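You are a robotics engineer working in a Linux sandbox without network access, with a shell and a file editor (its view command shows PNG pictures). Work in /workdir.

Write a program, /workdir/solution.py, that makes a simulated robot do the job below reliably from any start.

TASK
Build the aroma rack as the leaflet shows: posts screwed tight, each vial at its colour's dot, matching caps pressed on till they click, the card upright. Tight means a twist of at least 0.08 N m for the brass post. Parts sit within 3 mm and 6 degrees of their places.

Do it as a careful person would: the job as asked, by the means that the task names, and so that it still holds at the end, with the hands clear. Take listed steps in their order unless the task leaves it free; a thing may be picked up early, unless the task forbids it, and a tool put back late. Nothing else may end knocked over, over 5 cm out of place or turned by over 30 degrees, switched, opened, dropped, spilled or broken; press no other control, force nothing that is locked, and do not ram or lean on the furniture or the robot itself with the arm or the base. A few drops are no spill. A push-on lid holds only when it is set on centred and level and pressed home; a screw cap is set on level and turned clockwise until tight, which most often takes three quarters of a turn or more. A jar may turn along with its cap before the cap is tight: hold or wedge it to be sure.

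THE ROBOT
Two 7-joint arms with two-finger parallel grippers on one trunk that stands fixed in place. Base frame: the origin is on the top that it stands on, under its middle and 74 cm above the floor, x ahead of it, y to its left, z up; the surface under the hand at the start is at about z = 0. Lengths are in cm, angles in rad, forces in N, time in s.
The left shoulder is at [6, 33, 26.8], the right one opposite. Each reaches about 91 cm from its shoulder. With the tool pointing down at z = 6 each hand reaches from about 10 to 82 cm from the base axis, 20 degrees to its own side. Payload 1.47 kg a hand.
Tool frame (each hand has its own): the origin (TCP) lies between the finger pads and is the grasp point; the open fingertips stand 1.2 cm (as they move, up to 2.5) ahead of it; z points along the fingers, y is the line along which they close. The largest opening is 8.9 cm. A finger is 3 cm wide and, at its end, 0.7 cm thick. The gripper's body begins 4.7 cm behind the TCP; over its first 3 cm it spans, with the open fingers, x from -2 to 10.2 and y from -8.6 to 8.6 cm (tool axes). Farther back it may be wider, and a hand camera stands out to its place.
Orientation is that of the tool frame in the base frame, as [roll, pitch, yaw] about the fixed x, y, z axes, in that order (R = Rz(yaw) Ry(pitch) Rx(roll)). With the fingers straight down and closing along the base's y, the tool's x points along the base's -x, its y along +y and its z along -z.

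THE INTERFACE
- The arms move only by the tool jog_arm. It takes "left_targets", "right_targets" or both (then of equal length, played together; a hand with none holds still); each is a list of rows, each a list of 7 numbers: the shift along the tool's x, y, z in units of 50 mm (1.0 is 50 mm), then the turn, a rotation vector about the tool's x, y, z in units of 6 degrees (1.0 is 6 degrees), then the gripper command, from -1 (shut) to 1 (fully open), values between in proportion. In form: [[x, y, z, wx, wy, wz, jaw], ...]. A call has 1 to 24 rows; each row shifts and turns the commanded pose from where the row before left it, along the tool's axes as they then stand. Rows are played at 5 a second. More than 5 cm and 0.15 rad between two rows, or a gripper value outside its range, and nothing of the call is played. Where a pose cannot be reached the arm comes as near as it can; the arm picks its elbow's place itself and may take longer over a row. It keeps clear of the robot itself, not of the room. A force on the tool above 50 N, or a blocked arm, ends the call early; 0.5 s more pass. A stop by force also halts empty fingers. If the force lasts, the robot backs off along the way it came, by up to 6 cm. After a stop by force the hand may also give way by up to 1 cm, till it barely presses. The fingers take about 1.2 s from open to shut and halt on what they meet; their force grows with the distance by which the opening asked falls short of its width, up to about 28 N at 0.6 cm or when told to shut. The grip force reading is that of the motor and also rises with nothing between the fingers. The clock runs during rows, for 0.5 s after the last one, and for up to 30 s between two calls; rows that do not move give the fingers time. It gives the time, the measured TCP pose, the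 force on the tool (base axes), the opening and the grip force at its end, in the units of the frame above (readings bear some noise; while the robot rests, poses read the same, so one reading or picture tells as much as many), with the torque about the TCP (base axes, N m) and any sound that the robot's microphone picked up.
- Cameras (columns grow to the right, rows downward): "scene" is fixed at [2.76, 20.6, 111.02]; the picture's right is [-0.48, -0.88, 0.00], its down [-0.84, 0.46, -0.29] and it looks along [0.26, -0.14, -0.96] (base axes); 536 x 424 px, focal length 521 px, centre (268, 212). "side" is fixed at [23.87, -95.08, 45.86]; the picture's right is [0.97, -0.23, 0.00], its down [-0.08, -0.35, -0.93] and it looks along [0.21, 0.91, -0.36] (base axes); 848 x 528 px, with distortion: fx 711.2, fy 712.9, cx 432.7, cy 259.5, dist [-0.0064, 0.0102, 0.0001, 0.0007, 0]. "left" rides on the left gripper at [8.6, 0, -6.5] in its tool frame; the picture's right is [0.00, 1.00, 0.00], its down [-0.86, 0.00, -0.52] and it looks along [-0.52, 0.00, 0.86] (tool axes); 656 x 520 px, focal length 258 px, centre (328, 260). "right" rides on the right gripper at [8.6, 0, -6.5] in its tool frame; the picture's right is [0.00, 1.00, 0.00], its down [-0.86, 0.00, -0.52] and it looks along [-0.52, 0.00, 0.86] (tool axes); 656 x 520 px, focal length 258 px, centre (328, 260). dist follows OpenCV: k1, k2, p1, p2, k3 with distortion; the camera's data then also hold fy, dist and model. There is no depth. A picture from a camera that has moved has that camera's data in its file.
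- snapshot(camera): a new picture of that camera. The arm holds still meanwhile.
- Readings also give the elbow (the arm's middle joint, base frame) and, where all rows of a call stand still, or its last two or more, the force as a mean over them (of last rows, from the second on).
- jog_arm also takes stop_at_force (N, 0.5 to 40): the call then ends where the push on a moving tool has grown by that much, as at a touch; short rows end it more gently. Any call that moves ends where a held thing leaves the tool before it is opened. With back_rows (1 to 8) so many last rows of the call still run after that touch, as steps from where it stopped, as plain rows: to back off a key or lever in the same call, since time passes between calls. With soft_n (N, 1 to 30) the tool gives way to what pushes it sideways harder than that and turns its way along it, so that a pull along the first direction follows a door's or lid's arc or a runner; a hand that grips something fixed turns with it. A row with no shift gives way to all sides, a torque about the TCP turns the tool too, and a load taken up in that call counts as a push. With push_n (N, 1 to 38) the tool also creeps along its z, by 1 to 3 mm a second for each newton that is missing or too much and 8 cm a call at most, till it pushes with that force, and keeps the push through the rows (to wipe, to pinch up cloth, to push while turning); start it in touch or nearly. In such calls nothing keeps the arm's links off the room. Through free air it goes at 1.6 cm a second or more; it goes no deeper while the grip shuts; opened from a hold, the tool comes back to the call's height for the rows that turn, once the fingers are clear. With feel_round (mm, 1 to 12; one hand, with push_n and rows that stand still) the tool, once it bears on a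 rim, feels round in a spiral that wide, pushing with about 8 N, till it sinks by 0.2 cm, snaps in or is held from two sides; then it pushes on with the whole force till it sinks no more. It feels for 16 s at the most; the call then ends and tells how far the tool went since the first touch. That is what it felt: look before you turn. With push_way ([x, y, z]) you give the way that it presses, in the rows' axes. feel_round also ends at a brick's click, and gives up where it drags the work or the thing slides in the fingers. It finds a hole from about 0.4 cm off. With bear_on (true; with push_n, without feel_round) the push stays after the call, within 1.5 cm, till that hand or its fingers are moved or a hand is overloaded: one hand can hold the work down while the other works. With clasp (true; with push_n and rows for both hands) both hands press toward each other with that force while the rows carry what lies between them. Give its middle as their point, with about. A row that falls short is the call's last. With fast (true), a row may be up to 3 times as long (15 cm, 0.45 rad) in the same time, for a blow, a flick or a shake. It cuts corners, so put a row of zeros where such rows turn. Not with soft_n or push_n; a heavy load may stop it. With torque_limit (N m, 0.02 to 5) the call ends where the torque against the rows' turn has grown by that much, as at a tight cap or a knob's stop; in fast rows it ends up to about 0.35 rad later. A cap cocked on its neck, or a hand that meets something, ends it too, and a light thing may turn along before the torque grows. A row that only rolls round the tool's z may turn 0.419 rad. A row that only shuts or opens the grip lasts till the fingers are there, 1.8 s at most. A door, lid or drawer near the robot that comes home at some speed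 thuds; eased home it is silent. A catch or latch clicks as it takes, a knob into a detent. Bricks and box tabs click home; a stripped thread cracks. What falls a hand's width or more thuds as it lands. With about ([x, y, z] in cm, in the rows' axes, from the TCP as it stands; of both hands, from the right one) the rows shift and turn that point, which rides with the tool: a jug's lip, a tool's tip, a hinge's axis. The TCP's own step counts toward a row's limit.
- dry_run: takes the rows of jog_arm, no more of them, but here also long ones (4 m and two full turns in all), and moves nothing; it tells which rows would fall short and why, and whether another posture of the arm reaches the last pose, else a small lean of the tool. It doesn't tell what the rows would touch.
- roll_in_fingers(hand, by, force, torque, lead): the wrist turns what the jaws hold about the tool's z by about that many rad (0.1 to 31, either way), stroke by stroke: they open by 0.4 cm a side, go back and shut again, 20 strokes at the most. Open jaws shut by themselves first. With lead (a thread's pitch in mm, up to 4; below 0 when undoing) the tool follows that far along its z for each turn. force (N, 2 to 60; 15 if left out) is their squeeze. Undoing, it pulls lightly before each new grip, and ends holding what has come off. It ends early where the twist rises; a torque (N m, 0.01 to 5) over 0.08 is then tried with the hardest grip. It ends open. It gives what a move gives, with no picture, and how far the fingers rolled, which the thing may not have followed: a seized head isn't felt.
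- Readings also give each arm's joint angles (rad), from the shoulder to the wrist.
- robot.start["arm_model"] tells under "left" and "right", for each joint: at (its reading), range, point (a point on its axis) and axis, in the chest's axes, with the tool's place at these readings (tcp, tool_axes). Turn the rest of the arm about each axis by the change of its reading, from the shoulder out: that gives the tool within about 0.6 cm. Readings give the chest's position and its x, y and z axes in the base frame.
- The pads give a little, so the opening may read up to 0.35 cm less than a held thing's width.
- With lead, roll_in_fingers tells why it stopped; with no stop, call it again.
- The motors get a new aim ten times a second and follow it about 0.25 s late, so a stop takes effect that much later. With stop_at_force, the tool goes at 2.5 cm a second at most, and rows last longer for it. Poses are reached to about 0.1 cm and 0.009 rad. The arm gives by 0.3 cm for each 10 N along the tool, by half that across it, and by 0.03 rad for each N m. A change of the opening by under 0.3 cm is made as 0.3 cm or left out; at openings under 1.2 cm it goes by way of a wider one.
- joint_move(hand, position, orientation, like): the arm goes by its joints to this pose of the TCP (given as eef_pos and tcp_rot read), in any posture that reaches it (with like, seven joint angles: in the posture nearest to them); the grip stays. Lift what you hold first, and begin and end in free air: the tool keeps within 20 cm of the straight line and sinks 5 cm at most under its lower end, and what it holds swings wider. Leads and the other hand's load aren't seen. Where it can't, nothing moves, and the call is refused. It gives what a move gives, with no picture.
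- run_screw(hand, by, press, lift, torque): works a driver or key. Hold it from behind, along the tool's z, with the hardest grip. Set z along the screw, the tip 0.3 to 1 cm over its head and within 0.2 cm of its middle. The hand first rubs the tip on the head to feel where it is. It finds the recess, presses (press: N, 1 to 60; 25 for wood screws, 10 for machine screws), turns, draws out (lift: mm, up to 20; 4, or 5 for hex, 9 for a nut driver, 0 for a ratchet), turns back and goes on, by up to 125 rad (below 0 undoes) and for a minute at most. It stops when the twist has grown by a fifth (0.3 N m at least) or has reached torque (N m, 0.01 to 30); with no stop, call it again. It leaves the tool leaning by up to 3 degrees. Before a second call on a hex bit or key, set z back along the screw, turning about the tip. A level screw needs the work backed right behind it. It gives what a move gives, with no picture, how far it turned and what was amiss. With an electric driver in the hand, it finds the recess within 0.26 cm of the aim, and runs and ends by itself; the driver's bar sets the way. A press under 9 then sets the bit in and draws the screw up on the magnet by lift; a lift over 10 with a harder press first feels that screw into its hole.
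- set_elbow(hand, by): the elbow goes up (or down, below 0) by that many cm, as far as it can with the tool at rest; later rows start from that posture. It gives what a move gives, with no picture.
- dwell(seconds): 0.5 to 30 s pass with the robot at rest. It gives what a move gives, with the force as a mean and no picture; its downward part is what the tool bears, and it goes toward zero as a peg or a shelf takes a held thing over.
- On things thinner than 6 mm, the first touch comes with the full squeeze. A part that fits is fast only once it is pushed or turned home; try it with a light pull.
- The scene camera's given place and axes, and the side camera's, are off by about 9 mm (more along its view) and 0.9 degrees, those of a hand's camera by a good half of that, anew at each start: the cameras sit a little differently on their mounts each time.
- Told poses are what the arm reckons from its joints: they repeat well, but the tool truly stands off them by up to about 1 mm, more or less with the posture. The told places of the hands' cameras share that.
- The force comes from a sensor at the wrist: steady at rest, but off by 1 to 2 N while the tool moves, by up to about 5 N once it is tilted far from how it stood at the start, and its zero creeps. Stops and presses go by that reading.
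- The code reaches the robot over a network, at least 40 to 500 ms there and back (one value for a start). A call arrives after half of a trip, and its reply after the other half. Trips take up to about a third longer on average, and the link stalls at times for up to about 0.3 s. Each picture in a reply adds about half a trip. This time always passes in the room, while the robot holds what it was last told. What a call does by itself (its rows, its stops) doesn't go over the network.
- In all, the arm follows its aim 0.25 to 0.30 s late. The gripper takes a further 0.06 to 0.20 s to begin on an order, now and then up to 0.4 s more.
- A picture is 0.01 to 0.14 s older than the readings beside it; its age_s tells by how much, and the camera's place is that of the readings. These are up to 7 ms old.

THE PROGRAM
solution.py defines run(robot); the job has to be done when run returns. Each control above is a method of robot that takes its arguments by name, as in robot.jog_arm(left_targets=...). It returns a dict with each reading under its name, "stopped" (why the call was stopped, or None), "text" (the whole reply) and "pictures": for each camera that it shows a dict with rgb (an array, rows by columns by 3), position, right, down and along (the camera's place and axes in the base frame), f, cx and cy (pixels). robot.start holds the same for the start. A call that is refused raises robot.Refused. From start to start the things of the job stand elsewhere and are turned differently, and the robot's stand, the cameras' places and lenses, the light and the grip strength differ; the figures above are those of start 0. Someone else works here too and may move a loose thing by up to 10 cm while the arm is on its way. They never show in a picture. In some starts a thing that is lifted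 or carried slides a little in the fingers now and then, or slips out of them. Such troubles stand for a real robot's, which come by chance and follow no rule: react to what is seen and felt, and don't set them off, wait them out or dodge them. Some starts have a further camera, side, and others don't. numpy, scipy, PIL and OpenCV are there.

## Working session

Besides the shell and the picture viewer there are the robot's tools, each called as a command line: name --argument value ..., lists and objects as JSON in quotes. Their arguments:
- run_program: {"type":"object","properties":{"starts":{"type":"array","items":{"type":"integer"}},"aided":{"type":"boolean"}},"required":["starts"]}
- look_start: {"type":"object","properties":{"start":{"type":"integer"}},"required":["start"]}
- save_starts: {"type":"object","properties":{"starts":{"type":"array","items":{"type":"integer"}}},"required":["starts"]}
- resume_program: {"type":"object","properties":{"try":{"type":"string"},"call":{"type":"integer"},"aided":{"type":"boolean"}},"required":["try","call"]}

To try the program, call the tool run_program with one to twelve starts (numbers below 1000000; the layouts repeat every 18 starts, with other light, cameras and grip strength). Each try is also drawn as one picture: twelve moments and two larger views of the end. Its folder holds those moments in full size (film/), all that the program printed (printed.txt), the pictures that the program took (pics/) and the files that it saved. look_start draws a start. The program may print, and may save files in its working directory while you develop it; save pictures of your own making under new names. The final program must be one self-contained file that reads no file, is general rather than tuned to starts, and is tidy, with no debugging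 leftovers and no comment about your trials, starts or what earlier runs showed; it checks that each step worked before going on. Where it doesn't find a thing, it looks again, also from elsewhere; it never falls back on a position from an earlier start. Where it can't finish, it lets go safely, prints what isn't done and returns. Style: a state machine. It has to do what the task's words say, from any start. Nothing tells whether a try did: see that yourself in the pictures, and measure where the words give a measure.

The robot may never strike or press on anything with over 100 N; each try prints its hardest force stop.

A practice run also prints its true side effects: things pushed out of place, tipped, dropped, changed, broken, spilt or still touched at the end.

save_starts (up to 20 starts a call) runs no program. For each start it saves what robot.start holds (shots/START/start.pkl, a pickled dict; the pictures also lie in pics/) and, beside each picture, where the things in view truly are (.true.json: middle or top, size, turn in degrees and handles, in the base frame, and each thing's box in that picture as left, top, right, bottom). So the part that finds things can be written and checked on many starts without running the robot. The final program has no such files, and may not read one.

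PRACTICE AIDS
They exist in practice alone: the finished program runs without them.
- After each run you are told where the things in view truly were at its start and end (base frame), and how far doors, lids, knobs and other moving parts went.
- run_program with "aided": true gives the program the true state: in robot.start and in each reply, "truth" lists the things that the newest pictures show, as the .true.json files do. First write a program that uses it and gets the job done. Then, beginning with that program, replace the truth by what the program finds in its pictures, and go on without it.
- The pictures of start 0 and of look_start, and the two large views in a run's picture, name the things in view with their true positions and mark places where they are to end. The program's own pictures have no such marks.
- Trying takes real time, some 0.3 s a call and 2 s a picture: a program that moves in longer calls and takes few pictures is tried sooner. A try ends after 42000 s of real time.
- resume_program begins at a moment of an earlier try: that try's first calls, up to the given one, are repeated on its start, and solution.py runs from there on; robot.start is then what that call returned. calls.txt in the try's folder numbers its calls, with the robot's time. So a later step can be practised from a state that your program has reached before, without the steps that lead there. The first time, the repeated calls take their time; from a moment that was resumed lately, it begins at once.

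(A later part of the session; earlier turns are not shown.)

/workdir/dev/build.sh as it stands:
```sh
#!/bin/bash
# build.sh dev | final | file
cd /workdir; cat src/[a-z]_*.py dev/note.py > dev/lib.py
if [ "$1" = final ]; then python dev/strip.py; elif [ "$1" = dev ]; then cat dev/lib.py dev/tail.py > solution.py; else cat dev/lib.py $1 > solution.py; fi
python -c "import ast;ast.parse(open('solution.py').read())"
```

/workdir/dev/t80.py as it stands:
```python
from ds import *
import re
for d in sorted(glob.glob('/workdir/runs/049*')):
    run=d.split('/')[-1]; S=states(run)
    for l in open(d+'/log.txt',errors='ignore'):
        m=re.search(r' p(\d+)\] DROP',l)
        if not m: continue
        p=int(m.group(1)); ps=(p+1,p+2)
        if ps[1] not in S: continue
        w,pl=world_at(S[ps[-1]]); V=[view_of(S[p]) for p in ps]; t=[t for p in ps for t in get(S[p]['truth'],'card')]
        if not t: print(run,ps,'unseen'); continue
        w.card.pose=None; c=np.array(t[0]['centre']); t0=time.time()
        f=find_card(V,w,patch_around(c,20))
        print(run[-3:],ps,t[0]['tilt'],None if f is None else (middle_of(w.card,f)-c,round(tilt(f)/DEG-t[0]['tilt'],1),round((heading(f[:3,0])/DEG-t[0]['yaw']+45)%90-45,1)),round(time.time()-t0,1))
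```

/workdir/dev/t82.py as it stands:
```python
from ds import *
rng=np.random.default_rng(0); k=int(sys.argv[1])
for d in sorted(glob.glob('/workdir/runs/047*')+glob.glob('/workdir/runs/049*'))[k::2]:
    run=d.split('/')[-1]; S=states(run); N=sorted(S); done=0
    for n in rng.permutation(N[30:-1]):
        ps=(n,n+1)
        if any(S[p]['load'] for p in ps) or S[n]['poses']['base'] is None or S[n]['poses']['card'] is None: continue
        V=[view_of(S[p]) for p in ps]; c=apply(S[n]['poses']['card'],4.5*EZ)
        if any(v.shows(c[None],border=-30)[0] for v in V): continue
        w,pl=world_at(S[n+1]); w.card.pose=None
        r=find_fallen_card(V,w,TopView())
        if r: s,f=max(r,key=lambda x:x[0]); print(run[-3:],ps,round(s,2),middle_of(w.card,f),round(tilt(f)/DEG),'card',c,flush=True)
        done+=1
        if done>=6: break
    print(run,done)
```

```bash
cd /workdir; cp solution.py /tmp/keep.py; dev/build.sh dev; cp /tmp/keep.py solution.py; cd dev; (timeout 550 python t80.py > /tmp/t80.txt 2>&1 &) ; timeout 550 python t82.py 0 2>&1 | tail -40; cat /tmp/t80.txt
```

```text
047_start454 6
471 (np.int64(83), np.int64(84)) 0.49 [20.82 17.65  4.98] 11 card [ 40.31 -25.65   5.34]
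047_start471 6
475 (np.int64(49), np.int64(50)) 0.45 [36.88 14.66  6.23] 103 card [ 45.1  -41.02   5.43]
047_start475 6
469 (np.int64(76), np.int64(77)) 0.58 [26.82  2.38  0.74] 77 card [ 38.6  -26.72   5.43]
049_start469 6
049_start478 6
482 (np.int64(31), np.int64(32)) 0.48 [18.23 35.14  4.67] 41 card [ 39.28 -26.9    5.47]
049_start482 6
469 (184, 185) 110 (array([ 0.02, -0.01,  0.09]), -0.7, 0.4) 5.5
469 (205, 206) 102 (array([ 0.05, -0.  ,  0.09]), -0.3, -0.1) 4.8
469 (227, 228) 90 (array([-0.03, -0.04,  0.05]), -0.0, -0.4) 5.0
469 (243, 244) 23 (array([-0.01, -0.03,  0.08]), -0.5, 0.1) 9.0
470 (157, 158) 98 (array([-0.01, -0.03,  0.17]), -0.7, 0.0) 5.3
478 (176, 177) 0 (array([0.05, 0.02, 0.04]), 0.2, -0.5) 0.1
478 (194, 195) 90 (array([-0.02,  0.09,  0.12]), -0.7, 0.5) 8.2
480 (162, 163) 1 (array([-0.11,  0.01,  0.03]), 0.4, 0.7) 5.8
482 (176, 177) 104 (array([0.03, 0.07, 0.11]), 0.3, -0.0) 5.1
482 (201, 202) 2 (array([0.07, 0.01, 0.08]), 0.6, 0.4) 4.9
482 (311, 312) 90 (array([0.03, 0.  , 0.05]), 0.0, 0.5) 5.6
482 (337, 338) 2 (array([0.03, 0.03, 0.05]), 0.4, -0.0) 0.1
482 (353, 354) 0 (array([-0.02,  0.07, -1.18]), 1.0, -0.9) 0.1
482 (389, 390) 70 (array([ 0.08, -0.  ,  0.09]), 0.2, 0.4) 6.0
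482 (406, 407) 1 (array([ 0.05, -0.04,  0.06]), 0.2, 0.2) 5.4
484 (170, 171) 102 (array([-0.  ,  0.07, -0.02]), 0.4, 0.4) 5.1
484 (195, 196) 102 (array([-0.07,  0.07, -0.04]), -0.1, 0.1) 5.2
484 (241, 242) 102 (array([0.02, 0.03, 0.01]), 0.3, 0.3) 5.1
484 (269, 270) 90 (array([ 0.04, -0.04,  0.05]), 0.0, -0.1) 5.2
484 (285, 286) 102 (array([-0.06,  0.  , -0.02]), 0.6, 0.4) 4.8
484 (310, 311) 107 (array([0.02, 0.02, 0.01]), -0.3, 0.0) 6.5
484 (353, 354) 90 (array([0.01, 0.01, 0.05]), 0.0, 0.6) 4.8
```

```bash
cd /workdir; cat src/g_find.py
```

```text
# ---------------------------------------------------------------------------------------------
# Finding the parts in pictures
# ---------------------------------------------------------------------------------------------

TABLE_LOW, TABLE_HIGH = np.array([-14.0, -68.0]), np.array([76.0, 70.0])
PIN_CONTRAST, HOLLOW_SHADE, FILLING = 12.0, 0.16, np.linspace(1.2, 4.0, 6)
# Steps along, up and about a fallen part from which it is fitted again.
RESTARTS = np.array([(x, 0, z, 0, lean, 0) for x, z, lean in (
    (0, 0, 0), (0.6, 0, 0), (-0.6, 0, 0), (0, 0.6, 0), (0, -0.6, 0), (0, 0, 0.25), (0, 0, -0.25))], float)
# Heights of the card's middle dot with slopes of its row of dots in degrees: as it lies, and as it stands or leans.
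DOT_ROWS = [(height, 0) for height in (0.3, 1.4, 3.4, 6.0, 9.0, 12.5)] + [
    (floor + CARD_DOTS[2, 2] * math.sin(slope * DEG), slope) for floor in (0.5, 2.7) for slope in (90, 70, 45)]
MOUNT_DOUBT = np.array([0.3, 0.3, 0.8, 0.01, 0.01, 0.01])
# Radius, lower and upper end of the coloured stretch of the round parts.
PAINTED = {"post": (POST_RADIUS, 0, POST_SHOULDER), "vial": (VIAL_RADIUS, *BAND), "cap": (CAP_RADIUS, 0, CAP_RIM)}


class TopView:
    """A patch of the table as a grid, on which pictures are laid out as if seen from above."""

    def __init__(self, low=TABLE_LOW, high=TABLE_HIGH, step=0.15):
        self.low, self.step = np.maximum(low, TABLE_LOW), step
        axes = [np.arange(a, max(b, a + 1), step) for a, b in zip(self.low, np.minimum(high, TABLE_HIGH))]
        self.points = np.stack(np.meshgrid(*axes, [0.0], indexing="ij"), -1)[:, :, 0].astype(np.float32)

    def lay(self, view, image, height):
        """The image on the grid at that height, and how much each cell of it is worth."""
        frame = view.frame.astype(np.float32)
        offsets = self.points - frame[:3, 3]
        offsets[..., 2] += height
        local = cv2.transform(offsets, frame[:3, :3].T)
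        pixels = view.centre.astype(np.float32) + view.focus * local[..., :2] / np.maximum(local[..., 2:], 0.1)
        steepness = -offsets[..., 2] / np.sqrt(np.einsum("ijk,ijk->ij", offsets, offsets))
        worth = view.read(view.clear, pixels / 8) * np.clip(5 * (steepness - 0.5), 0, 1)
        return view.read(image, pixels), worth * cv2.inRange(pixels, (4, 4), tuple(view.size - 5.0)) / 255

    def edge_field(self, views, height):
        """The edges that the views agree on at that height, as doubled angles of their normals."""
        field, total = 0.0, 0.0
        for view in views:
            lab, worth = self.lay(view, view.lab, height)
            dx, dy = (cv2.Sobel(lab, -1, *order, scale=1 / 8) for order in ((0, 1), (1, 0)))
            xx, yy, xy = ((a * b).sum(-1) for a, b in ((dx, dx), (dy, dy), (dx, dy)))
            field = field + np.dstack([xx - yy, 2 * xy]) * (worth / (xx + yy + 1.5 ** 2))[..., None]
            total = total + worth
        return field / np.maximum(total, min(len(views), 1.5))[..., None]

    def match(self, field, outline, yaw=0.0):
        """For each cell, how well the edges follow a flat outline that is centred on it."""
        cells = np.round((outline.points @ turn(EZ * yaw).T)[:, :2] / self.step).astype(int)
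        angles = 2 * (np.arctan2(outline.tangents[:, 1], outline.tangents[:, 0]) + yaw)
        half = np.abs(cells).max(0)
        result = 0.0
        for channel, weights in enumerate((np.cos(angles), np.sin(angles))):
            kernel = np.zeros(2 * half + 1, np.float32)
            np.add.at(kernel, tuple((cells + half).T), -weights / len(cells))
            result = result + cv2.filter2D(field[..., channel], -1, kernel, borderType=cv2.BORDER_CONSTANT)
        return result

    def rings(self, field, radius):
        return self.match(field, Outline([], 0.1).circles(radius, [0], 0, 0))

    def peaks(self, scores, count, apart=1.2, least=0.0):
        size = 2 * round(apart / self.step) + 1
        tops = (scores >= cv2.dilate(scores, np.ones((size, size), np.uint8))) & (scores > least)
        return self.points[tops][np.argsort(-scores[tops])[:count]].astype(float)

    def read(self, scores, points):
        cells = ((points[..., :2] - self.low) / self.step)[..., ::-1].astype(np.float32)
        return cv2.remap(scores, cells, None, cv2.INTER_LINEAR)

    def rows(self, combs, count, yaws):
        """Poses at which rows of five circles, given as (ring scores, sideways offset), fit best."""
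        middles = self.peaks(combs[0][0], 60)
        if not len(middles):
            return []
        along = np.array([level(yaw) for yaw in yaws])
        scores = np.mean([np.sqrt(np.maximum(self.read(cv2.dilate(rings, None), middles[:, None] + x * along
                                                       + y * np.cross(EZ, along)), 0))
                          for rings, y in combs for x in HOLES], 0)
        return [(scores[index].max(), flat_pose(*middles[index], yaws[scores[index].argmax()]))
                for index in np.argsort(-scores.max(1))[:count]]

    def colour_map(self, views, colour, height):
        """How much the views agree on seeing the colour at that height over each cell."""
        agreed, total = 0.0, 0.0
        for view in views:
            layer, worth = self.lay(view, view.likeness(colour), height)
            agreed, total = agreed + layer * worth, total + worth
        return agreed / np.maximum(total, 0.7)


def patch_around(point, reach):
    return TopView(point[:2] - reach, point[:2] + reach)


def middle_of(part, frame=None):
    frame = part.pose if frame is None else frame
    return apply(frame, EZ * HEIGHTS[part.kind] / 2)


def is_fallen(part):
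    return part.kind in PAINTED and abs(part.pose[2, 2]) < 0.97


def nearest_views(views, point, count, hiders=()):
    views = [view for view in views if view.shows(point[None], hiders, 12)[0]]
    return sorted(views, key=lambda view: length(view.frame[:3, 3] - point))[:count]


def doubt_of(shift, rise, lean, spin):
    return np.array([shift, shift, rise, lean, lean, spin])


def fit_lying(outline, frame, middle, views, reaches, hiders=(), rise=0.3, lean=0.15):
    """Fits a round part that lies on its side, or leans on a low edge."""
    pivot = flat_pose(*middle, heading(frame[:3, 2]))
    return fit(outline, frame, views, np.array([0.6, 0.6, rise, 1e-3, lean, 0.25]), reaches, pivot, hiders)


def colour_share(part, frame, views, hiders=(), colour=None):
    """How much of the part's coloured stretch has its colour, if the part were at that pose."""
    radius, low, high = PAINTED[part.kind]
    outward = np.array([level(angle) for angle in np.arange(16) * math.pi / 8])
    shares = np.array([0.2, 0.4, 0.6, 0.8])
    points = (radius * outward + np.multiply.outer(low + shares * (high - low), EZ)[:, None]).reshape(-1, 3)
    normals = np.tile(outward, (4, 1))
    if part.kind != "vial":
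        points = np.vstack([points, 0.7 * radius * outward + high * EZ, 0.7 * radius * outward])
        normals = np.vstack([normals, np.tile(EZ, (16, 1)), np.tile(-EZ, (16, 1))])
    points, normals, found = apply(frame, points), normals @ frame[:3, :3].T, []
    for view in views:
        shown = view.shows(points, hiders) & ((unit(view.frame[:3, 3] - points) * normals).sum(1) > 0.25)
        if shown.any():
            image = view.likeness(colour or part.colour or "brass")
            found += list(view.read(image, view.project(points[shown])[None])[0])
    return float(np.mean(found)) if len(found) >= 4 else None


def find_board(views):
    """Matches the board's edges and rings; beyond its end lies warmer wood, unlike beyond the table's."""
    top, outline = TopView(step=0.25), Outline([], 1.0).rectangle(BOARD, 0, 0, BOARD_TOP)
    field, warmth = top.edge_field(views, BOARD_TOP), cv2.blur(top.colour_map(views, "warm", BOARD_TOP), (9, 90))
    rings = cv2.dilate(top.rings(top.edge_field(views, BOARD_TOP + RING_HEIGHT), RING_RADIUS), None, iterations=2)
    beyond, within = (top.read(warmth, top.points - (BOARD[1] / 2 + step) * EY) for step in (2.5, -2.5))
    likely = (np.abs(top.points[..., 0] - 33) < 14) & (np.abs(top.points[..., 1]) < 20)
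    scores = {}
    for yaw in np.arange(-6, 6.1, 0.5) * DEG:
        ringed = sum(top.read(rings, top.points + turn(EZ * yaw) @ (x, y, 0)) for x, y in BOARD_RINGS)
        scores[yaw] = likely * (top.match(field, outline, yaw) + 0.2 * ringed + np.minimum(beyond - within, 0.04))
    yaw = max(scores, key=lambda angle: scores[angle].max())
    note("board", scores[yaw].max(), np.where(np.abs(top.points[..., 1] - top.points.reshape(-1, 3)[scores[yaw].argmax()][1]) > 3, scores[yaw], 0).max())
    frame = flat_pose(*top.points.reshape(-1, 3)[scores[yaw].argmax()], yaw)
    frame = fit(outline, frame, views, doubt_of(0.5, 1e-3, 1e-4, 0.01))
    return frame if support(outline, frame, views)[0] > 0.15 else None


def find_base(views, world, top):
    """Looks in each view by itself, so that the cameras need not be calibrated yet."""
    guesses, outline = [], OUTLINES["base" if world.rail.seat is None else "rack"]
    for view in views:
        field = top.edge_field([view], BASE[2] + 0.5)
        dots, yaws = top.rings(field, 0.8), np.arange(360) * DEG
        if world.rail.seat is None:
            rows = top.rows([(top.rings(field, HOLE_RADIUS), 0.0), (dots, DOT_Y - ROW_Y)], 2, yaws)
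        else:
            rows = [(score, frame @ flat_pose(x, 0, 0, yaw) @ pose((0, ROW_Y - DOT_Y, 0)))
                    for score, frame in top.rows([(dots, 0.0)], 1, yaws) for x in HOLES[1:4] for yaw in (0, math.pi)]
        guesses += [(score, frame, view) for score, frame in rows]
    found = []
    for _, frame, view in sorted(guesses, key=lambda guess: -guess[0])[:5 if world.rail.seat is None else 18]:
        frame = fit(outline, frame @ pose((-ROW_X, -ROW_Y, 0.5)), [view], doubt_of(1.0, 0.6, 0.06, 0.05))
        score, amount = support(outline, frame, [view])
        if score > 0.45 and amount > 0.4 and dot_colours(frame, [view]):
            found.append((score * min(amount, 0.8), frame))
    return max(found, key=lambda entry: entry[0])[1] if found else None


def dot_colours(base, views):
    """The colours of the dots, from the plain end of the base to its card slot; None if unclear."""
    ring = np.array([0.35 * level(angle) for angle in range(6)])
    points = apply(base, (ring + np.array([(ROW_X + x, DOT_Y, DOT_Z) for x in HOLES])[:, None]).reshape(-1, 3))
    table = np.zeros((5, 5))
    for view in views:
        shown = view.shows(points)
        for index, colour in enumerate(COLOURS):
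            values = view.read(view.likeness(colour), view.project(points)[None])[0] * shown
            table[:, index] += values.reshape(5, -1).mean(1)
    rows, columns = linear_sum_assignment(-table)
    return [COLOURS[index] for index in columns] if np.sort(table[rows, columns])[1] > 0.4 else None


def bedded(part, frame, world):
    """A flat part's pose, with the fit's small errors of height and tilt taken out."""
    under = apply(frame, COVERS[part.kind][:, :3]) - COVERS[part.kind][:, 3:] * EZ
    floors, floor = world.floor(under), float(world.floor(frame[:3, 3]))
    if floors.max() == floor and np.abs(under[:, 2] - floor).max() < 0.4:
        return pose((*frame[:2, 3], floor), align(frame[:3, 2], EZ) @ frame[:3, :3])
    return shifted(frame, max(0.0, (floors - under[:, 2]).max()) * EZ)


def find_rail(views, world, top):
    """Looks in all views together, then in each by itself, which also finds a rail that leans on something."""
    outline, hiders, found = OUTLINES["rail"], world.things([world.rail]), []
    pockets = apply(world.base.pose, [(ROW_X + x, ROW_Y, 0) for x in HOLES])
    free = np.all([np.linalg.norm((top.points - pocket)[..., :2], axis=-1) > 1.5 for pocket in pockets], 0)
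    starts = [(world.base.pose @ world.free_seats(world.rail)[0], views)]
    for group in [views] + [[view] for view in nearest_views(views, top.points.mean((0, 1)), 4)]:
        for floor in (BOARD_TOP, 0.4, 0.0, 2.0, BOARD_TOP + BASE[2]):
            rings = top.rings(top.edge_field(group, floor + RAIL[2]), HOLE_RADIUS) * free
            rows = top.rows([(rings, 0.0)], 2, np.arange(180) * DEG)
            starts += [(shifted(frame, floor * EZ), group) for _, frame in rows]
        while starts:
            frame, seen_in = starts.pop()
            near = nearest_views(views, frame[:3, 3], 5) or views
            if seen_in is not views:
                frame = fit(outline, frame, seen_in, doubt_of(1.0, 1.0, 0.1, 0.05), WIDE[2:], hiders=hiders)
            frame = fit(outline, frame, near, doubt_of(1.0, 0.4, 0.05, 0.05), hiders=hiders)
            score, amount = support(outline, frame, near, hiders)
            sunk = bedded(world.rail, frame, world)[2, 3] - frame[2, 3] > 0.5
            found.append((0.0 if sunk else score * min(1, amount / 0.6), frame))
        score, frame = max(found, key=lambda entry: entry[0])
        if score > 0.7:
            break
    return bedded(world.rail, frame, world) if score > 0.45 else None


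def fit_card_in_slot(slot, views, hiders, across=0.06):
    """Fits the card in a slot, in which it has play to lean: how well that holds, and its pose."""
    doubt, found = np.array([0.15, across, 0.02, 0.05, 0.003, 0.012]), []
    for angle in symmetric(0, 2.5, 5):
        frame = fit(OUTLINES["card"], slot @ pose(rotation=turn(EX * angle * DEG)), views, doubt, NEAR, slot, hiders)
        score, amount = support(OUTLINES["card"], frame, views, hiders)
        found.append((score * min(1, amount / 0.3), frame))
    return max(found, key=lambda entry: entry[0])


def find_card(views, world, top):
    """Looks for the card upright in its stand or its slot, and else wherever it may have fallen."""
    hiders, found = world.things([world.card]), [(0.35, None)]
    for slot in world.card_slots():
        near = nearest_views(views, apply(slot, 7 * EZ), 4)
        found += [fit_card_in_slot(slot, near, hiders)] if near else []
    if max(score for score, _ in found) < 0.55:
        found += find_fallen_card(views, world, top)
    return max(found, key=lambda entry: entry[0])[1]


def dot_rows(view, top):
    """Where the view shows the card's row of dots, as (score, pose at the middle dot with z along the row)."""
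    yaws, rows = np.arange(0, 360, 4) * DEG, []
    for height, slope in DOT_ROWS:
        ways = np.array([level(yaw) * math.cos(slope * DEG) + EZ * math.sin(slope * DEG) for yaw in yaws])
        steps = np.multiply.outer(CARD_DOTS[:, 2] - CARD_DOTS[2, 2], ways)
        maps = [cv2.blur(top.colour_map([view], colour + " dot", height + step[0, 2]), (3, 3))
                for colour, step in zip(HUES, steps)]
        middles = top.peaks(maps[2], 8, 0.5, 0.1)
        if len(middles):
            scores = np.mean([np.sqrt(top.read(image, middles[:, None] + step)) for image, step in zip(maps, steps)], 0)
            middle, way = np.unravel_index(scores.argmax(), scores.shape)
            rows.append((scores.max(), axis_pose(middles[middle] + height * EZ, ways[way])))
    return [row for row in rows if row[0] > 0.5]


def find_fallen_card(views, world, top):
    """Poses, as (score, pose), of a card that lies, leans or stands free.

    The leaflet shows such dots too, but a card fitted to those would hang in the air.
    """
    outline, hiders, starts, found = OUTLINES["dotted card"], world.things([world.card]), [], []

    def hovering(frame):
        return clearance(world.ground() + hiders, place_spheres(frame[None], COVERS["card"]))[0]

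    rows = [(score, row, view) for view in views for score, row in dot_rows(view, top)]
    for _, row, view in sorted(rows, key=lambda entry: -entry[0])[:8]:
        for spin, pitch in itertools.product(range(0, 360, 20), symmetric(0, 15, 35)):
            frame = row @ pose(rotation=turn(EZ * spin * DEG) @ turn(EX * pitch * DEG)) @ pose(-CARD_DOTS[2])
            if unit(view.frame[:3, 3] - row[:3, 3]) @ frame[:3, 1] > 0.2:
                frame = fit(outline, frame, [view], doubt_of(1.0, 1.5, 0.15, 0.1), WIDE[2:], pose(row[:3, 3]), hiders)
                score, amount = support(outline, frame, [view], hiders)
                starts.append((score * min(1, amount / 0.35) * (hovering(frame) < 3.0), frame, view))
    for _, frame, view in sorted(starts, key=lambda entry: -entry[0])[:40]:
        pivot = pose(apply(frame, CARD_DOTS[2]))
        near = nearest_views(views, pivot[:3, 3], 4) or [view]
        frame = fit(outline, frame, near, doubt_of(0.5, 0.5, 0.05, 0.03), NEAR, pivot, hiders)
        score, amount = support(outline, frame, near, hiders)
        found.append((score * min(1, amount / 0.35), frame))
    return [(score, laid_flat(frame, world)) for score, frame in found if score > 0.45 and hovering(frame) < 1.2]


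def laid_flat(frame, world):
    """The card's pose, with the fit's small errors taken out where it lies flat on something."""
    under = apply(frame, COVERS["card"][:, :3] - CARD[1] / 2 * EY)
    floor = world.floor(under).max()
    if np.abs(under[:, 2] - floor).max() > 0.25:
        return frame
    return pose((*frame[:2, 3], floor + CARD[1] / 2), align(frame[:3, 1], EZ) @ frame[:3, :3])


def pin_evidence(frame, views, hiders):
    """Above zero if a thin pin stands out where the post's pose puts it, below if none does."""
    axis, found = apply(frame, np.outer(np.linspace(POST_SHOULDER + 0.3, PIN_TOP + 0.1, 6), EZ)), []
    for view in views:
        across = unit(np.cross(frame[:3, 2], view.frame[:3, 3] - axis[0]))
        points = axis[:, None] + np.outer((-0.6, -0.25, 0, 0.25, 0.6), across)
        shown = view.shows(points.reshape(-1, 3), [*hiders, SHAPES["post"][0].moved(frame)]).reshape(-1, 5).all(1)
        lab = view.read(view.lab, view.project(points))[shown]
        found += list(np.linalg.norm(lab[:, 1:4, None] - lab[:, None, ::4], axis=-1).min(2).mean(1) / PIN_CONTRAST - 1)
    return sum(found) / (len(found) + 4)


def filling_evidence(frame, views, hiders):
    """Above zero if the speckled filling is where the vial's pose puts it, below if it is not."""
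    points, found = apply(frame, np.outer(FILLING, EZ)), []
    for view in views:
        speckles = view.read(view.likeness("speckled"), view.project(points)[None])[0]
        found += list(2 * speckles[view.shows(points, hiders)] - 1)
    return sum(found) / (len(found) + 4)


def hollow_evidence(frame, views, hiders):
    """Above zero if the cap's dark hollow and its plain top are where the pose puts them, below if not."""
    outward, found = np.array([level(angle) for angle in np.arange(20) * math.pi / 10]), []
    for view in views:
        sight = view.frame[:3, 3] - apply(frame, EZ * CAP_HEIGHT / 2)
        facing = unit(sight) @ frame[:3, 2]
        end = EZ * (CAP_HEIGHT - 0.07 if facing > 0 else 0.07)
        points = apply(frame, outward[:, None] * [[CAP_BORE + 0.12], [CAP_BORE - 0.2]] + end)
        shown = view.shows(points.reshape(-1, 3), hiders).reshape(-1, 2).all(1)
        if shown.sum() > 10 and abs(facing) > 0.3 and length(sight) < 32:
            rim, inside = view.read(view.lab, view.project(points))[shown, :, 0].T + 8
            found.append(-facing * np.clip(np.median(np.log(rim / inside)) / HOLLOW_SHADE - 1, -0.6, 1.5))
    return sum(found) / (len(found) + 0.2)


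END_EVIDENCE = {"post": pin_evidence, "vial": filling_evidence, "cap": hollow_evidence}


def end_for_end(part, frame):
    """The round part's pose with its ends swapped about the middle of its coloured stretch."""
    return frame @ pose(EZ * (CAP_HEIGHT if part.kind == "cap" else sum(PAINTED[part.kind][1:])), turn(EY * math.pi))


def merit(part, frame, views, hiders, outline=None, by_colour=False):
    """How well the views bear out that the part is at that pose, from 0 to 1.

    Glare or shade may hide a colour, so clear edges count without it, unless parts are told apart by colour.
    """
    score, amount = support(outline or OUTLINES[part.kind], frame, views, hiders)
    if part.kind in PAINTED:
        share = colour_share(part, frame, views, hiders)
        score *= min(1, max(0.7 if share is None else share / 0.4, 0 if by_colour else (score - 0.4) / 0.25))
    if part.kind == "cap":
        score *= np.clip(0.9 + 0.1 * frame[2, 2] + 2 * hollow_evidence(frame, views, hiders), 0.1, 1)
    return score * min(1, amount / 0.3)


def colour_spots(part, views, world, top, heights):
    """The places, each at one of the heights over the floor, where the views agree best on the part's colour."""
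    floor, layers = world.floor(top.points), []
    for height in heights:
        scores = top.colour_map(views, part.colour or "brass", floor + height)
        if part.colour == "black":
            scores = scores - cv2.GaussianBlur(scores, (0, 0), 2.5 / top.step)
        layers.append(cv2.GaussianBlur(scores, (0, 0), 0.7 / top.step) - 0.02 * (height - heights[0]))
    spots = top.peaks(np.max(layers, 0), 30, 1.0, 0.15)
    if not len(spots):
        return spots
    best = np.argmax([top.read(layer, spots[None])[0] for layer in layers], 0)
    return free_spots(spots, world, [part], np.array(heights)[best])


def free_spots(spots, world, parts, height):
    """The spots, raised to that height over the floor, that nothing else is known to take up."""
    spots = spots * (1, 1, 0) + np.multiply.outer(world.floor(spots) + height, EZ)
    solids = [solid for part in world.parts if part not in parts for solid in part.solids()]
    return spots[np.min([solid.distance(spots) for solid in solids + world.room() + world.frame], 0) > 0.3]


def find_standing(parts, views, world, top):
    """Poses at which round parts of one kind may stand; a cap may do so on its head."""
    kind, hiders = parts[0].kind, world.things(parts)
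    radius, low, high = PAINTED[kind]
    rings = top.rings(top.edge_field(views, world.floor(top.points) + high), radius)
    spots = list(free_spots(top.peaks(rings, 40, 1.0, 0.15), world, parts, high)[:3 + len(parts)])
    spots += [spot for part in parts for spot in colour_spots(part, views, world, top, [(low + high) / 2])[:3]]
    if kind == "vial":
        spots = list(free_spots(apply(world.board, [(*cup, 0) for cup in BOARD_CUPS]), world, parts, high)) + spots
    starts = [flat_pose(*spot[:2], float(world.floor(spot))) for spot in spots]
    frames = []
    for start in starts + [world.base.pose @ seat for part in parts for seat in world.free_seats(part)]:
        near = nearest_views(views, apply(start, high * EZ), 4)
        if near and all(length(frame[:3, 3] - start[:3, 3]) > 0.6 for frame in frames):
            frames.append(fit(OUTLINES[kind], start, near, doubt_of(0.6, 0.02, 0.01, 1e-3), NEAR, hiders=hiders))
    return frames + [end_for_end(parts[0], frame) for frame in frames if kind == "cap"]


def fallen_guesses(part, spot, views, world):
    """Poses about the spot, lying or leaning, that put the part's colours where the views show them."""
    radius, low, high = PAINTED[part.kind]
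    middle, colour = (low + high) / 2, part.colour or "brass"
    inside = [(x - middle, y) for x in np.linspace(low + 0.2, high - 0.2, 5) for y in (0.2 - radius, radius - 0.2)]
    around = [(x, 1.75 * y) for x, y in inside] + [(low - middle - 0.7, y) for y in (-0.5, 0, 0.5)]
    pin = [(high - middle + x, 0) for x in (0.4, 0.9) if part.kind == "post"]
    probes = [(colour, 1.0, inside + pin), (colour, -0.6, around)]
    if part.kind == "vial":
        probes.append(("speckled", 0.6, [(x - middle, y) for x in FILLING for y in (-0.5, 0.5)]))
    axes = np.array([level(yaw * DEG) * math.cos(lean * DEG) + EZ * math.sin(lean * DEG)
                     for lean in (0, 15, -15, 30, -30, 48, -48) for yaw in range(0, 360, 12)])
    centres = spot + np.mgrid[-1.2:1.3:0.3, -1.2:1.3:0.3, -0.5:0.6:0.5].reshape(3, -1).T
    ends = centres[:, None, None] + np.array([[-middle], [high - middle]]) * axes[:, None]
    hover = (ends[..., 2] - world.floor(ends)).min(-1) - radius * np.hypot(axes[:, 0], axes[:, 1])
    scores = np.minimum(hover + 0.45, 0) - 0.03 * np.abs(hover) - 0.08 * np.abs(axes[:, 2])
    for view in views:
        across = unit(np.cross(axes, view.frame[:3, 3] - spot))
        for name, weight, places in probes:
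            offsets = view.project(spot + np.array(places) @ np.stack([axes, across], 1)) - view.project(spot)
            values = view.read(view.likeness(name), view.project(centres)[:, None] + offsets.reshape(-1, 2))
            scores += weight / len(views) * values.reshape(*scores.shape, -1).mean(-1)
    best, chosen, alike = scores.max(0), [], 0.82 if part.kind == "cap" else 0.95
    for index in np.argsort(-best):
        if best[index] > best.max() - 0.15 and all(abs(axes[index] @ axes[other]) < alike for other in chosen):
            chosen.append(index)
    return [axis_pose(centres[scores[:, index].argmax()] - middle * axes[index], axes[index]) for index in chosen[:12]]


def rested(part, frame, world):
    """The pose in which a round part that lies about there comes to rest on table, board and base."""
    stations = np.linspace(0, HEIGHTS[part.kind], 29)
    radii = np.max([np.where(stations <= 2 * solid.half[2] + 0.15, solid.half[0], 0) for solid in SHAPES[part.kind]], 0)
    stations -= HEIGHTS[part.kind] / 2
    middle, along = middle_of(part, frame), level(heading(frame[:3, 2]))
    leans = np.arange(-36, 36.1, 0.5) * DEG
    floors = world.floor(middle + np.outer(stations, along))
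    heights = (floors + np.outer(1 / np.cos(leans), radii) - np.outer(np.sin(leans), stations)).max(1)
    best = np.argmin(heights + np.sin(leans) * (radii ** 2 @ stations) / (radii ** 2).sum())
    axis = along * math.cos(leans[best]) + EZ * math.sin(leans[best])
    return axis_pose(np.array([*middle[:2], heights[best]]) + stations[0] * axis, axis)


def best_fallen(part, starts, views, world, hiders):
    """Fits a fallen part from several guesses, at rest on the floor and free, and keeps the pose that explains most."""
    outline, centre = OUTLINES["open cap" if part.kind == "cap" else part.kind], EZ * sum(PAINTED[part.kind][1:]) / 2

    def fits(frame):
        options = [(rested(part, frame, world), 0.04)] + [(frame, 0.3)] * (len(views) > 1)
        return [fit_lying(outline, start, apply(start, centre), views, NEAR, hiders, rise, rise / 2)
                for start, rise in options]

    def evidence(frame):
        score, amount = support(outline, frame, views, hiders)
        hover = middle_of(part, frame)[2] - middle_of(part, rested(part, frame, world))[2]
        return ((score - 0.3) * amount / len(views) + 0.18 * END_EVIDENCE[part.kind](frame, views, hiders)
                - 0.06 * min(abs(hover), 1) + 0.4 * min(hover + 0.1, 0))

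    frame = max([found for start in starts for found in fits(start)], key=evidence)
    if support(outline, frame, views, hiders)[0] > 0.3:
        pivot = flat_pose(*apply(frame, centre), heading(frame[:3, 2]))
        starts = [pivot @ twist(step) @ inverse(pivot) @ frame for step in RESTARTS]
        frame = max([frame] + [found for start in starts for found in fits(start)], key=evidence)
    other = max(fits(end_for_end(part, frame)), key=evidence)
    return other if evidence(other) > evidence(frame) + 0.02 else frame


def find_fallen(parts, views, world, top):
    """Poses at which round parts of one kind and colour may lie or lean."""
    part, hiders, frames = parts[0], world.things(parts), []
    for spot in colour_spots(part, views, world, top, PAINTED[part.kind][0] + np.arange(4.0))[:4 + 2 * len(parts)]:
        near = nearest_views(views, spot, 4)
        if near:
            frames.append(best_fallen(part, fallen_guesses(part, spot, near, world), near, world, hiders))
    return frames


def allot(parts, frames, views, world):
    """Gives each part the pose that suits it best, if any does; no two parts share a place."""
    hiders = world.things(parts)
    options = [(merit(part, frame, nearest_views(views, middle_of(part, frame), 4, hiders), hiders, by_colour=True),
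                part, frame) for part in parts for frame in frames]
    found = {}
    for score, part, frame in sorted(options, key=lambda option: -option[0]):
        apart = all(length(middle_of(part, frame) - middle_of(other, found[other][1])) > 1.4 for other in found)
        if score > 0.1 and part not in found and apart:
            found[part] = score, frame
    return found
```

```bash
cd /workdir; cat src/h_eyes.py src/z_job.py
```

```text
# ---------------------------------------------------------------------------------------------
# Looking
# ---------------------------------------------------------------------------------------------

CAMERA, SIGHT = np.array([8.6, 0, -6.5]), unit([-0.27, 0, 0.96])
# Where the right hand looks over its half of the table (x, y, yaw in degrees); the left mirrors it.
SURVEY = ((32, -36, 0), (28, -46, 90), (26, -18, -90), (24, -8, 0), (42, -12, 0), (30, -10, 100))
# Places on the right that the survey shows badly or not at all; those on the left mirror them.
NOOKS = ((2, -20), (4, -46), (-6, -32), (14, -52), (12, -24), (12, 0), (34, -52), (54, -20), (54, 0))
# From which sides each camera looks at the base to be calibrated (yaw, pitch, roll in degrees).
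CALIBRATION = ((-100, 22, 0), (-100, -22, 0), (0, 0, 25), (0, 0, -25), (100, 22, 0), (100, -22, 0))
# From which merit on a part counts as seen, and as seen beyond doubt.
SURE, CLEAR = 0.4, 0.8
SHIFTS = symmetric(*np.arange(0.55, 10.5, 0.55))


def camera_pose(picture):
    axes = np.array([picture["right"], picture["down"], picture["along"]], float).T
    return pose(picture["position"], Rotation.from_matrix(axes).as_matrix())


def aimed_at(point, rotation, distance):
    return pose(point - rotation @ (CAMERA + distance * SIGHT), rotation)


class Eyes:
    """Takes pictures with the hand cameras and keeps the world's poses true to them."""

    def __init__(self, body):
        self.body, self.planner, self.world = body, body.planner, body.planner.world
        self.mounts = {hand: np.eye(4) for hand in HANDS}
        self.tool_from_camera = {hand: inverse(camera_pose(body.reading["pictures"][hand])) @ body.tool(hand)
                                 for hand in HANDS}

    def snap(self, hand):
        picture = self.body.robot.snapshot(camera=hand)["pictures"][hand]
        told = camera_pose(picture)
        return View(picture, told, hand, told @ self.tool_from_camera[hand], self.body.opening(hand), self.mounts)

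    def visit(self, hands, tools, costs):
        """Takes a picture from the cheapest of the tool poses that a hand gets to; gives [view] or []."""
        body, tools, options = self.body, np.array(tools), []
        free = np.flatnonzero(np.min(self.planner.hand_gaps(tools, OPEN), 0) > 1.9)
        free = free[np.argsort(np.asarray(costs)[free], kind="stable")[:40]]
        for hand in hands if len(free) else ():
            postures, strain = self.planner.postures(hand, tools[free, None], OPEN)
            effort = 0.1 * np.abs(postures - body.posture(hand)).max(1) + 0.4 * body.is_parked(hand)
            options += [(cost, hand, tools[index], posture) for cost, index, posture
                        in zip(strain + effort + np.asarray(costs)[free], free, postures) if cost < np.inf]
        for _, hand, tool, posture in sorted(options, key=lambda option: option[0])[:2]:
            try:
                body.reach(hand, tool, posture, OPEN)
            except NoWay as trouble:
                note("visit", trouble)
                continue
            return [self.snap(hand)]
        note("no view", hands, tools[0, :3, 3])
        return []

    def survey(self, hand, lean=-15):
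        side, views = 1 if hand == "right" else -1, []
        for x, y, yaw in SURVEY:
            tools = [pose((x, (y + inward) * side, 24), tool_down(yaw * side * DEG, lean * DEG))
                     for inward in (0, 4, 8, 12)]
            views += self.visit([hand], tools, 0.1 * np.arange(4))
        return views

    def calibrate(self, views):
        """Finds how the cameras sit on the hands by looking at the base from many sides."""
        world, close = self.world, []
        target = apply(world.base.pose, (ROW_X, 0, BASE[2]))
        for hand in sorted(HANDS, key=self.body.is_parked):
            bearing = heading(target - self.planner.arms[hand].foot)
            for yaw, pitch, roll in CALIBRATION:
                tools = [aimed_at(target, tool_down(bearing + (yaw + swing) * DEG, pitch * share * DEG,
                                                    roll * share * DEG), distance)
                         for distance, share, swing in itertools.product((18, 22), (1, 0.6), (0, 20, -20))]
                close += self.visit([hand], tools, 0.1 * np.arange(len(tools)))
        frame, doubt = world.base.pose, doubt_of(1, 0.6, 0.06, 0.05)
        for _ in range(3):
            frame = fit(OUTLINES["base"], frame, views + close, doubt, WIDE, calibrate=MOUNT_DOUBT)
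        score = merit(world.base, frame, close or views, [])
        note("calibrated", score, len(close), *[np.r_[m[:3, 3], turn_vector(m[:3, :3]) / DEG] for m in self.mounts.values()],
             part=world.base, frame=frame)
        if score < 0.6:
            self.mounts.update({hand: np.eye(4) for hand in HANDS})
            raise Trouble("the cameras could not be calibrated")
        world.set_base(frame)
        self.confirm(world.base, close or views)

    def look_at(self, point, earlier=(), without=(), axis=None, distances=(15, 19, 24)):
        """A close, unhindered view of the point, from another side than the earlier views and across the axis."""
        tools = np.array([aimed_at(point, tool_down(yaw * DEG, pitch * DEG), distance) for distance in distances
                          for yaw in range(0, 360, 30) for pitch in (-30, -15, 0, 15)])
        eyes = (tools @ (*CAMERA, 1))[:, :3]
        sights = unit(eyes - point)
        costs = 0.04 * np.linalg.norm(eyes - point, axis=1) + 2 * np.maximum(0, 0.85 - sights[:, 2])
        for view in earlier:
            costs += 3 * np.maximum(0, 0.7 - np.linalg.norm(sights - unit(view.frame[:3, 3] - point), axis=1))
        if axis is not None:
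            costs += 2 * np.abs(sights @ axis)
        around = point + np.vstack([np.zeros(3), 1.5 * np.eye(3)[:2], -1.5 * np.eye(3)[:2]])
        solids = [solid for solid in self.world.things(without) + self.world.frame + self.world.room()
                  if solid.distance(point) < 25]
        costs += [0.6 * np.any([solid.hides(around, eye) for solid in solids] or [[False]], 0).sum() for eye in eyes]
        return self.visit(HANDS, tools, costs)

    def study(self, part):
        """Looks closely at a part from two sides and fits it afresh; tells whether it is there."""
        views, fallen, axis = [], is_fallen(part), part.pose[:3, 2]
        if part.kind == "cap":
            axis = unit(np.cross(EZ, axis))
        for _ in range(2):
            views += self.look_at(middle_of(part), views, [part], axis if fallen else None)
        if fallen and views:
            part.pose = best_fallen(part, [part.pose], views, self.world, self.world.things([part]))
        self.review(views, [part])
        return bool(views) and (self.confirm(part, views) or self.detect([part], views, middle_of(part)))

    def appearance(self, part):
        """The part's outline and what may hide it; base and rail count as one once they are joined."""
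        world = self.world
        if part is world.base and world.rail.seat is not None:
            return OUTLINES["rack"], world.things([world.base, world.rail])
        if part is world.card and world.slot_near(part.pose) is None:
            return OUTLINES["dotted card"], world.things([part])
        return OUTLINES[part.kind], world.things([part])

    def fitted(self, part, frame, views):
        """Fits a resting part from the given pose: how well that holds, and the pose found."""
        outline, hiders = self.appearance(part)
        if part.kind == "card" and self.world.slot_near(frame) is not None:
            return fit_card_in_slot(self.world.slot_near(frame), views, hiders)
        if part.kind not in PAINTED:
            loose = tilt(frame) > 0.7 * DEG
            doubt = doubt_of(0.3, 0.05 if loose else 0.005, 0.01 if loose else 0.0005, 0.03)
            frame = fit(outline, frame, views, doubt, hiders=hiders)
            if part is self.world.card:
                frame = laid_flat(frame, self.world)
        elif is_fallen(part):
            frame = fit_lying(outline, frame, middle_of(part, frame), views, NEAR, hiders, 0.02, 0.01)
        else:
            frame = fit(outline, frame, views, doubt_of(0.4, 0.005, 0.003, 1e-3), hiders=hiders)
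        return merit(part, frame, views, hiders, outline), frame

    def refit(self, part, views):
        """Fits a resting part again from where it was: how well that holds, and its pose.

        Base and rail still fit fairly well after a shift along their length, so such shifts are tried too.
        """
        score, frame = self.fitted(part, part.pose, views)
        if part.kind in ("base", "rail") and SURE / 3 < score < CLEAR:
            other = max((self.fitted(part, frame @ pose(shift * EX), views) for shift in SHIFTS),
                        key=lambda found: found[0])
            if other[0] > max(SURE, score + 0.06):
                return other
        return score, frame

    def confirm(self, part, views, least=SURE):
        """Moves a resting part to where the views show it; tells whether it is about where it was."""
        score, frame = self.refit(part, views)
        note("confirm", part.name, score, frame[:3, 3] - part.pose[:3, 3], part=part, frame=frame)
        moved = length(middle_of(part, frame) - middle_of(part))
        if score > least:
            self.world.place(part, frame)
        return score > least and moved < 1.5

    def in_view(self, part, views):
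        """How much of the part's outline the views should show."""
        (outline, hiders), farthest = self.appearance(part), 28 + 0.5 * SHAPES[part.kind][0].half[0]
        return max([len(outline.seen(part.pose, view, hiders)[0]) / len(outline.points) for view in views
                    if length(view.frame[:3, 3] - middle_of(part)) < farthest], default=0)

    def review(self, views, without):
        """Brings the board and the loose parts up to date that the views show well; notes those that are gone."""
        world = self.world
        if views:
            world.board = fit(OUTLINES["board"], world.board, views, doubt_of(0.03, 1e-3, 1e-4, 3e-4), CLOSE,
                              hiders=world.things())
        for part in world.parts:
            if part not in without and part.pose is not None and part.seat is None and self.in_view(part, views) > 0.45:
                score, frame = self.refit(part, views)
                if score > SURE:
                    world.place(part, frame)
                elif score < SURE / 2:
                    note("doubt", part.name, score, part=part, frame=part.pose)
                    part.doubted = True

    def detect(self, parts, views, around=None, fallen=True):
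        """Searches the views for parts of one kind, all over or around a point; tells whether all were found."""
        world, kind = self.world, parts[0].kind
        top = TopView() if around is None else patch_around(around, 16 + SHAPES[kind][0].half[0])
        for part in parts:
            if part.pose is not None:
                part.last = middle_of(part)
            world.place(part, None)
        if kind not in PAINTED:
            finder = {"base": find_base, "rail": find_rail, "card": find_card}[kind]
            world.place(parts[0], finder(views, world, top))
        else:
            frames = find_standing(parts, views, world, top)
            found = allot(parts, frames, views, world)
            for group in [parts] if kind == "post" else [[part] for part in parts]:
                if fallen and (kind == "post" or found.get(group[0], (0,))[0] < 0.55):
                    frames += find_fallen(group, views, world, top)
            for part, (score, frame) in (allot(parts, frames, views, world) if fallen else found).items():
                note("detect", part.name, score, frame[:3, 3], part=part, frame=frame) if score < 0.55 or len(parts) == 1 else None
                world.place(part, frame if score > SURE else None)
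                part.doubted = score < 0.55
        return all(part.pose is not None for part in parts)

    def seek(self, part):
        """Looks for a part: where it was last, then all over the table, then in every nook."""
        last, views = part.last if part.pose is None else middle_of(part), []
        if last is not None:
            last = np.array([*last[:2], 1.5])
            for distances in ((26, 30), (26, 30), (20, 26, 32)):
                views += self.look_at(last, views, [part], distances=distances)
                if len(views) > 1 and self.detect([part], views, last):
                    return
            for hand in sorted(HANDS, key=self.body.is_parked):
                views = self.survey(hand, -5)
                if views and self.detect([part], views):
                    return
        side = 1 if part.kind in ("cap", "card") else -1
        for x, y in [(x, y * mirror) for mirror in (side, -side) for x, y in NOOKS]:
            point = np.array([x, y, 1.0])
            views = self.look_at(point, distances=(22, 28, 34))
            views += self.look_at(point, views, distances=(22, 28, 34))
            if views and self.detect([part], views, point):
                return
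        raise Hopeless(f"the {part.name} is nowhere to be seen")


# ---------------------------------------------------------------------------------------------
# The job as a state machine
# ---------------------------------------------------------------------------------------------

TRIES_PER_PART, RECOVERIES, RIGHTINGS = 30, 40, 4


class Job:
    """Each state is a method that gives the next one; a trouble in any of them leads to recover."""

    def __init__(self, robot):
        self.world = World()
        self.body = Body(robot, Planner(robot.start, self.world))
        self.eyes = Eyes(self.body)
        self.hands = Hands(self.body, self.eyes)
        self.fitter = Fitter(self.hands)
        self.part = self.seat = self.carry = self.trouble = self.failed = None
        self.tries, self.hemmed_in = Counter(), []

    def run(self):
        state = self.survey
        while state is not None:
            try:
                state = state()
            except Trouble as trouble:
                note("TROUBLE", state.__name__, trouble)
                self.trouble, self.failed = trouble, state
                state = self.stop if isinstance(trouble, Hopeless) else self.recover

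    def survey(self):
        """Finds the board and the base, calibrates the cameras on the base, then finds all parts."""
        world, eyes = self.world, self.eyes
        world.board, views = None, eyes.survey("right")
        world.board = guess = find_board(views) if views else None
        views += eyes.survey("left")
        world.board = find_board(views) if views else None
        if world.board is None:
            raise Trouble("the work board is not to be seen")
        if guess is None or gap(guess, world.board)[0] > 3:
            views += eyes.survey("left")
        world.place(world.base, find_base(views, world, TopView()))
        if world.base.pose is None:
            raise Trouble("the base is not to be seen")
        eyes.calibrate(views)
        world.board = fit(OUTLINES["board"], world.board, views, doubt_of(0.5, 1e-3, 1e-4, 0.01), WIDE)
        world.dots = dot_colours(world.base.pose, views)
        if world.dots is None:
            raise Trouble("the dots on the base cannot be read")
        for parts in ([world.rail], [world.card], world.vials, world.caps, world.posts):
            eyes.detect(parts, views, fallen=parts is world.posts)
        return self.choose

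    def choose(self):
        """Goes on with the first part in the leaflet's order that is not in its place.

        A post across the board's edge would roll away at the least nudge, so it is made safe first.
        """
        world = self.world
        todo = [part for part in world.parts if not part.done]
        unsure = [part for part in world.parts if part.seat is None and (part.pose is None or part.doubted)]
        if not todo and not unsure:
            return self.inspect
        perched = [part for part in todo if part not in unsure + self.hemmed_in and world.is_perched(part)]
        alike = perched or [part for part in todo if part.kind == todo[0].kind]
        self.part = unsure[0] if unsure else min(alike, key=self.hemmed_in.count)
        self.tries[self.part] += 1
        if self.tries[self.part] > TRIES_PER_PART:
            raise Hopeless(f"the {self.part.name} could not be fitted")
        return self.locate if unsure else self.plan

    def locate(self):
        part = self.part
        if part.pose is None or not self.eyes.study(part):
            self.eyes.seek(part)
        part.doubted = False
        return self.choose

    def plan(self):
        part, grips = self.part, self.hands.grips
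        if is_fallen(part) and not self.eyes.study(part):
            return self.choose
        if part is self.world.base:
            self.seat, self.carry = None, grips.base_carry()
            if self.carry is None:
                part.done = True
                return self.choose
        elif self.world.seat_under(part) is not None:
            self.seat = self.world.seat_under(part)
            self.carry = grips.carry(part, [(0.0, part.pose)], SEAT_GRIPS[part.kind])
            if self.carry is None:
                raise Hopeless(f"the {part.name} cannot be reached in its seat")
            return self.revisit
        else:
            self.seat, self.carry = grips.next_carry(part, self.world.free_seats(part))
            if self.carry is None:
                self.hemmed_in.append(part)
                return self.push if self.hemmed_in.count(part) > 1 else self.choose
        note("PLAN", part.name, "seat" if self.seat is not None else self.carry.place.frame[:3, 2:].T, self.carry.hand,
             self.carry.cost, self.carry.grip.cost, self.carry.pick.cost, self.carry.pick.rise)
        return self.take

    def push(self):
        """Slides a part that the fingers cannot get around into the open."""
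        self.carry = self.hands.grips.push(self.part)
        if self.carry is None:
            raise Hopeless(f"the {self.part.name} cannot be gripped")
        note("PUSH", self.part.name, self.carry.hand, self.carry.cost, (self.carry.place.frame - self.part.pose)[:3, 3])
        self.hands.push(self.part, self.carry)
        self.hands.grips.shun(self.part, self.carry, self.carry.pick)
        return self.choose

    def take(self):
        self.hands.approach(self.part, self.carry)
        self.hands.lift()
        return self.set_down if self.seat is None else self.insert

    def revisit(self):
        """Goes back to a part that stands in its seat but is not yet as it should be."""
        note("REVISIT", self.part.name)
        self.hands.approach(self.part, self.carry)
        return self.fastening()

    def fastening(self):
        states = {"post": self.screw, "cap": self.press, "card": self.steady}
        return self.let_go if self.hands.is_by_edges else states.get(self.part.kind, self.let_go)

    def set_down(self):
        self.hands.set_down(self.carry.place, self.carry.place.frame)
        self.hands.grips.moved_from[self.part].append(self.carry.pick.frame)
        self.part.done = self.part is self.world.base
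        return self.choose

    def insert(self):
        self.fitter.insert(self.seat)
        return self.fastening()

    def screw(self):
        if not self.fitter.screw(self.seat):
            raise Lost(self.part, "does not get tight")
        return self.verify

    def press(self):
        if not self.fitter.press():
            raise Lost(self.part, "does not click")
        return self.verify

    def steady(self):
        self.fitter.steady(self.seat)
        return self.verify

    def let_go(self):
        self.hands.release(self.world.base.pose @ self.seat)
        return self.verify

    def verify(self):
        """Looks whether the part has stayed in its seat, now that the fingers are off it."""
        part, hand = self.part, self.hands.hand
        self.body.back_off(hand)
        views = [self.eyes.snap(hand)]
        self.fitter.sight(self.seat, views[0])
        if not self.fitter.is_seated(part, self.seat, views):
            raise Lost(part, "has not stayed in its seat")
        leans = part.kind == "card" and abs(self.fitter.lean(self.seat, views)) > 2 * UPRIGHT
        if leans and self.tries["righting"] < RIGHTINGS:
            self.tries["righting"] += 1
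            raise Lost(part, "leans in its slot")
        part.seat, part.done = self.seat, True
        self.world.set_base(self.world.base.pose)
        return self.choose

    def recover(self):
        """Gets the hand out of the way, with a held part put back where it came from."""
        if self.world.dots is None:
            self.tries["survey"] += 1
            return self.survey if self.tries["survey"] < 3 else self.stop
        if isinstance(self.trouble, Lost):
            self.trouble.part.doubted = True
        if self.failed in (self.take, self.revisit, self.push):
            self.hands.grips.shun(self.part, self.carry, self.carry.pick)
        elif self.failed in (self.set_down, self.insert) and self.hands.is_holding:
            self.hands.grips.shun(self.part, self.carry, self.carry.place)
            self.world.base.doubted |= self.failed == self.insert
        self.tries["recover"] += 1
        if self.tries["recover"] > RECOVERIES:
            return self.stop
        if self.hands.is_holding:
            return self.put_aside if self.failed == self.put_back else self.put_back
        self.hands.withdraw()
        return self.choose

    def put_back(self):
        self.hands.put_back()
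        return self.choose

    def put_aside(self):
        self.hands.put_aside()
        self.hands.withdraw()
        return self.choose

    def inspect(self):
        """Looks the finished rack over from both sides."""
        world, eyes, views = self.world, self.eyes, []
        for x in (-10, 6):
            views += eyes.look_at(apply(world.base.pose, (x, 0, 9)), views, world.parts, distances=(19, 24))
        if not views or not eyes.confirm(world.base, views, SURE / 2):
            raise Lost(world.base, "is not at its place")
        loose = [part for part in [world.rail, *world.caps, world.card]
                 if eyes.in_view(part, views) > 0.45 and not self.fitter.is_seated(part, part.seat, views)]
        for part in loose:
            part.unseat()
        if loose:
            raise Lost(loose[0], "is no longer in its seat")
        return self.stop

    def stop(self):
        """Lets go of what is held, takes the hands clear and tells what is not done."""
        hands = self.hands
        steps = [lambda: hands.is_holding and hands.put_back(), lambda: hands.is_holding and hands.put_aside(),
                 hands.withdraw, lambda: self.body.park("left"), lambda: self.body.park("right")]
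        for step in steps:
            try:
                step()
            except Trouble as trouble:
                print(f"While stopping: {trouble}.")
        missing = [part.name for part in self.world.parts if not part.done]
        print(f"Not done ({self.trouble}): {', '.join(missing)}." if missing else "The aroma rack is built.")


def run(robot):
    Job(robot).run()
```

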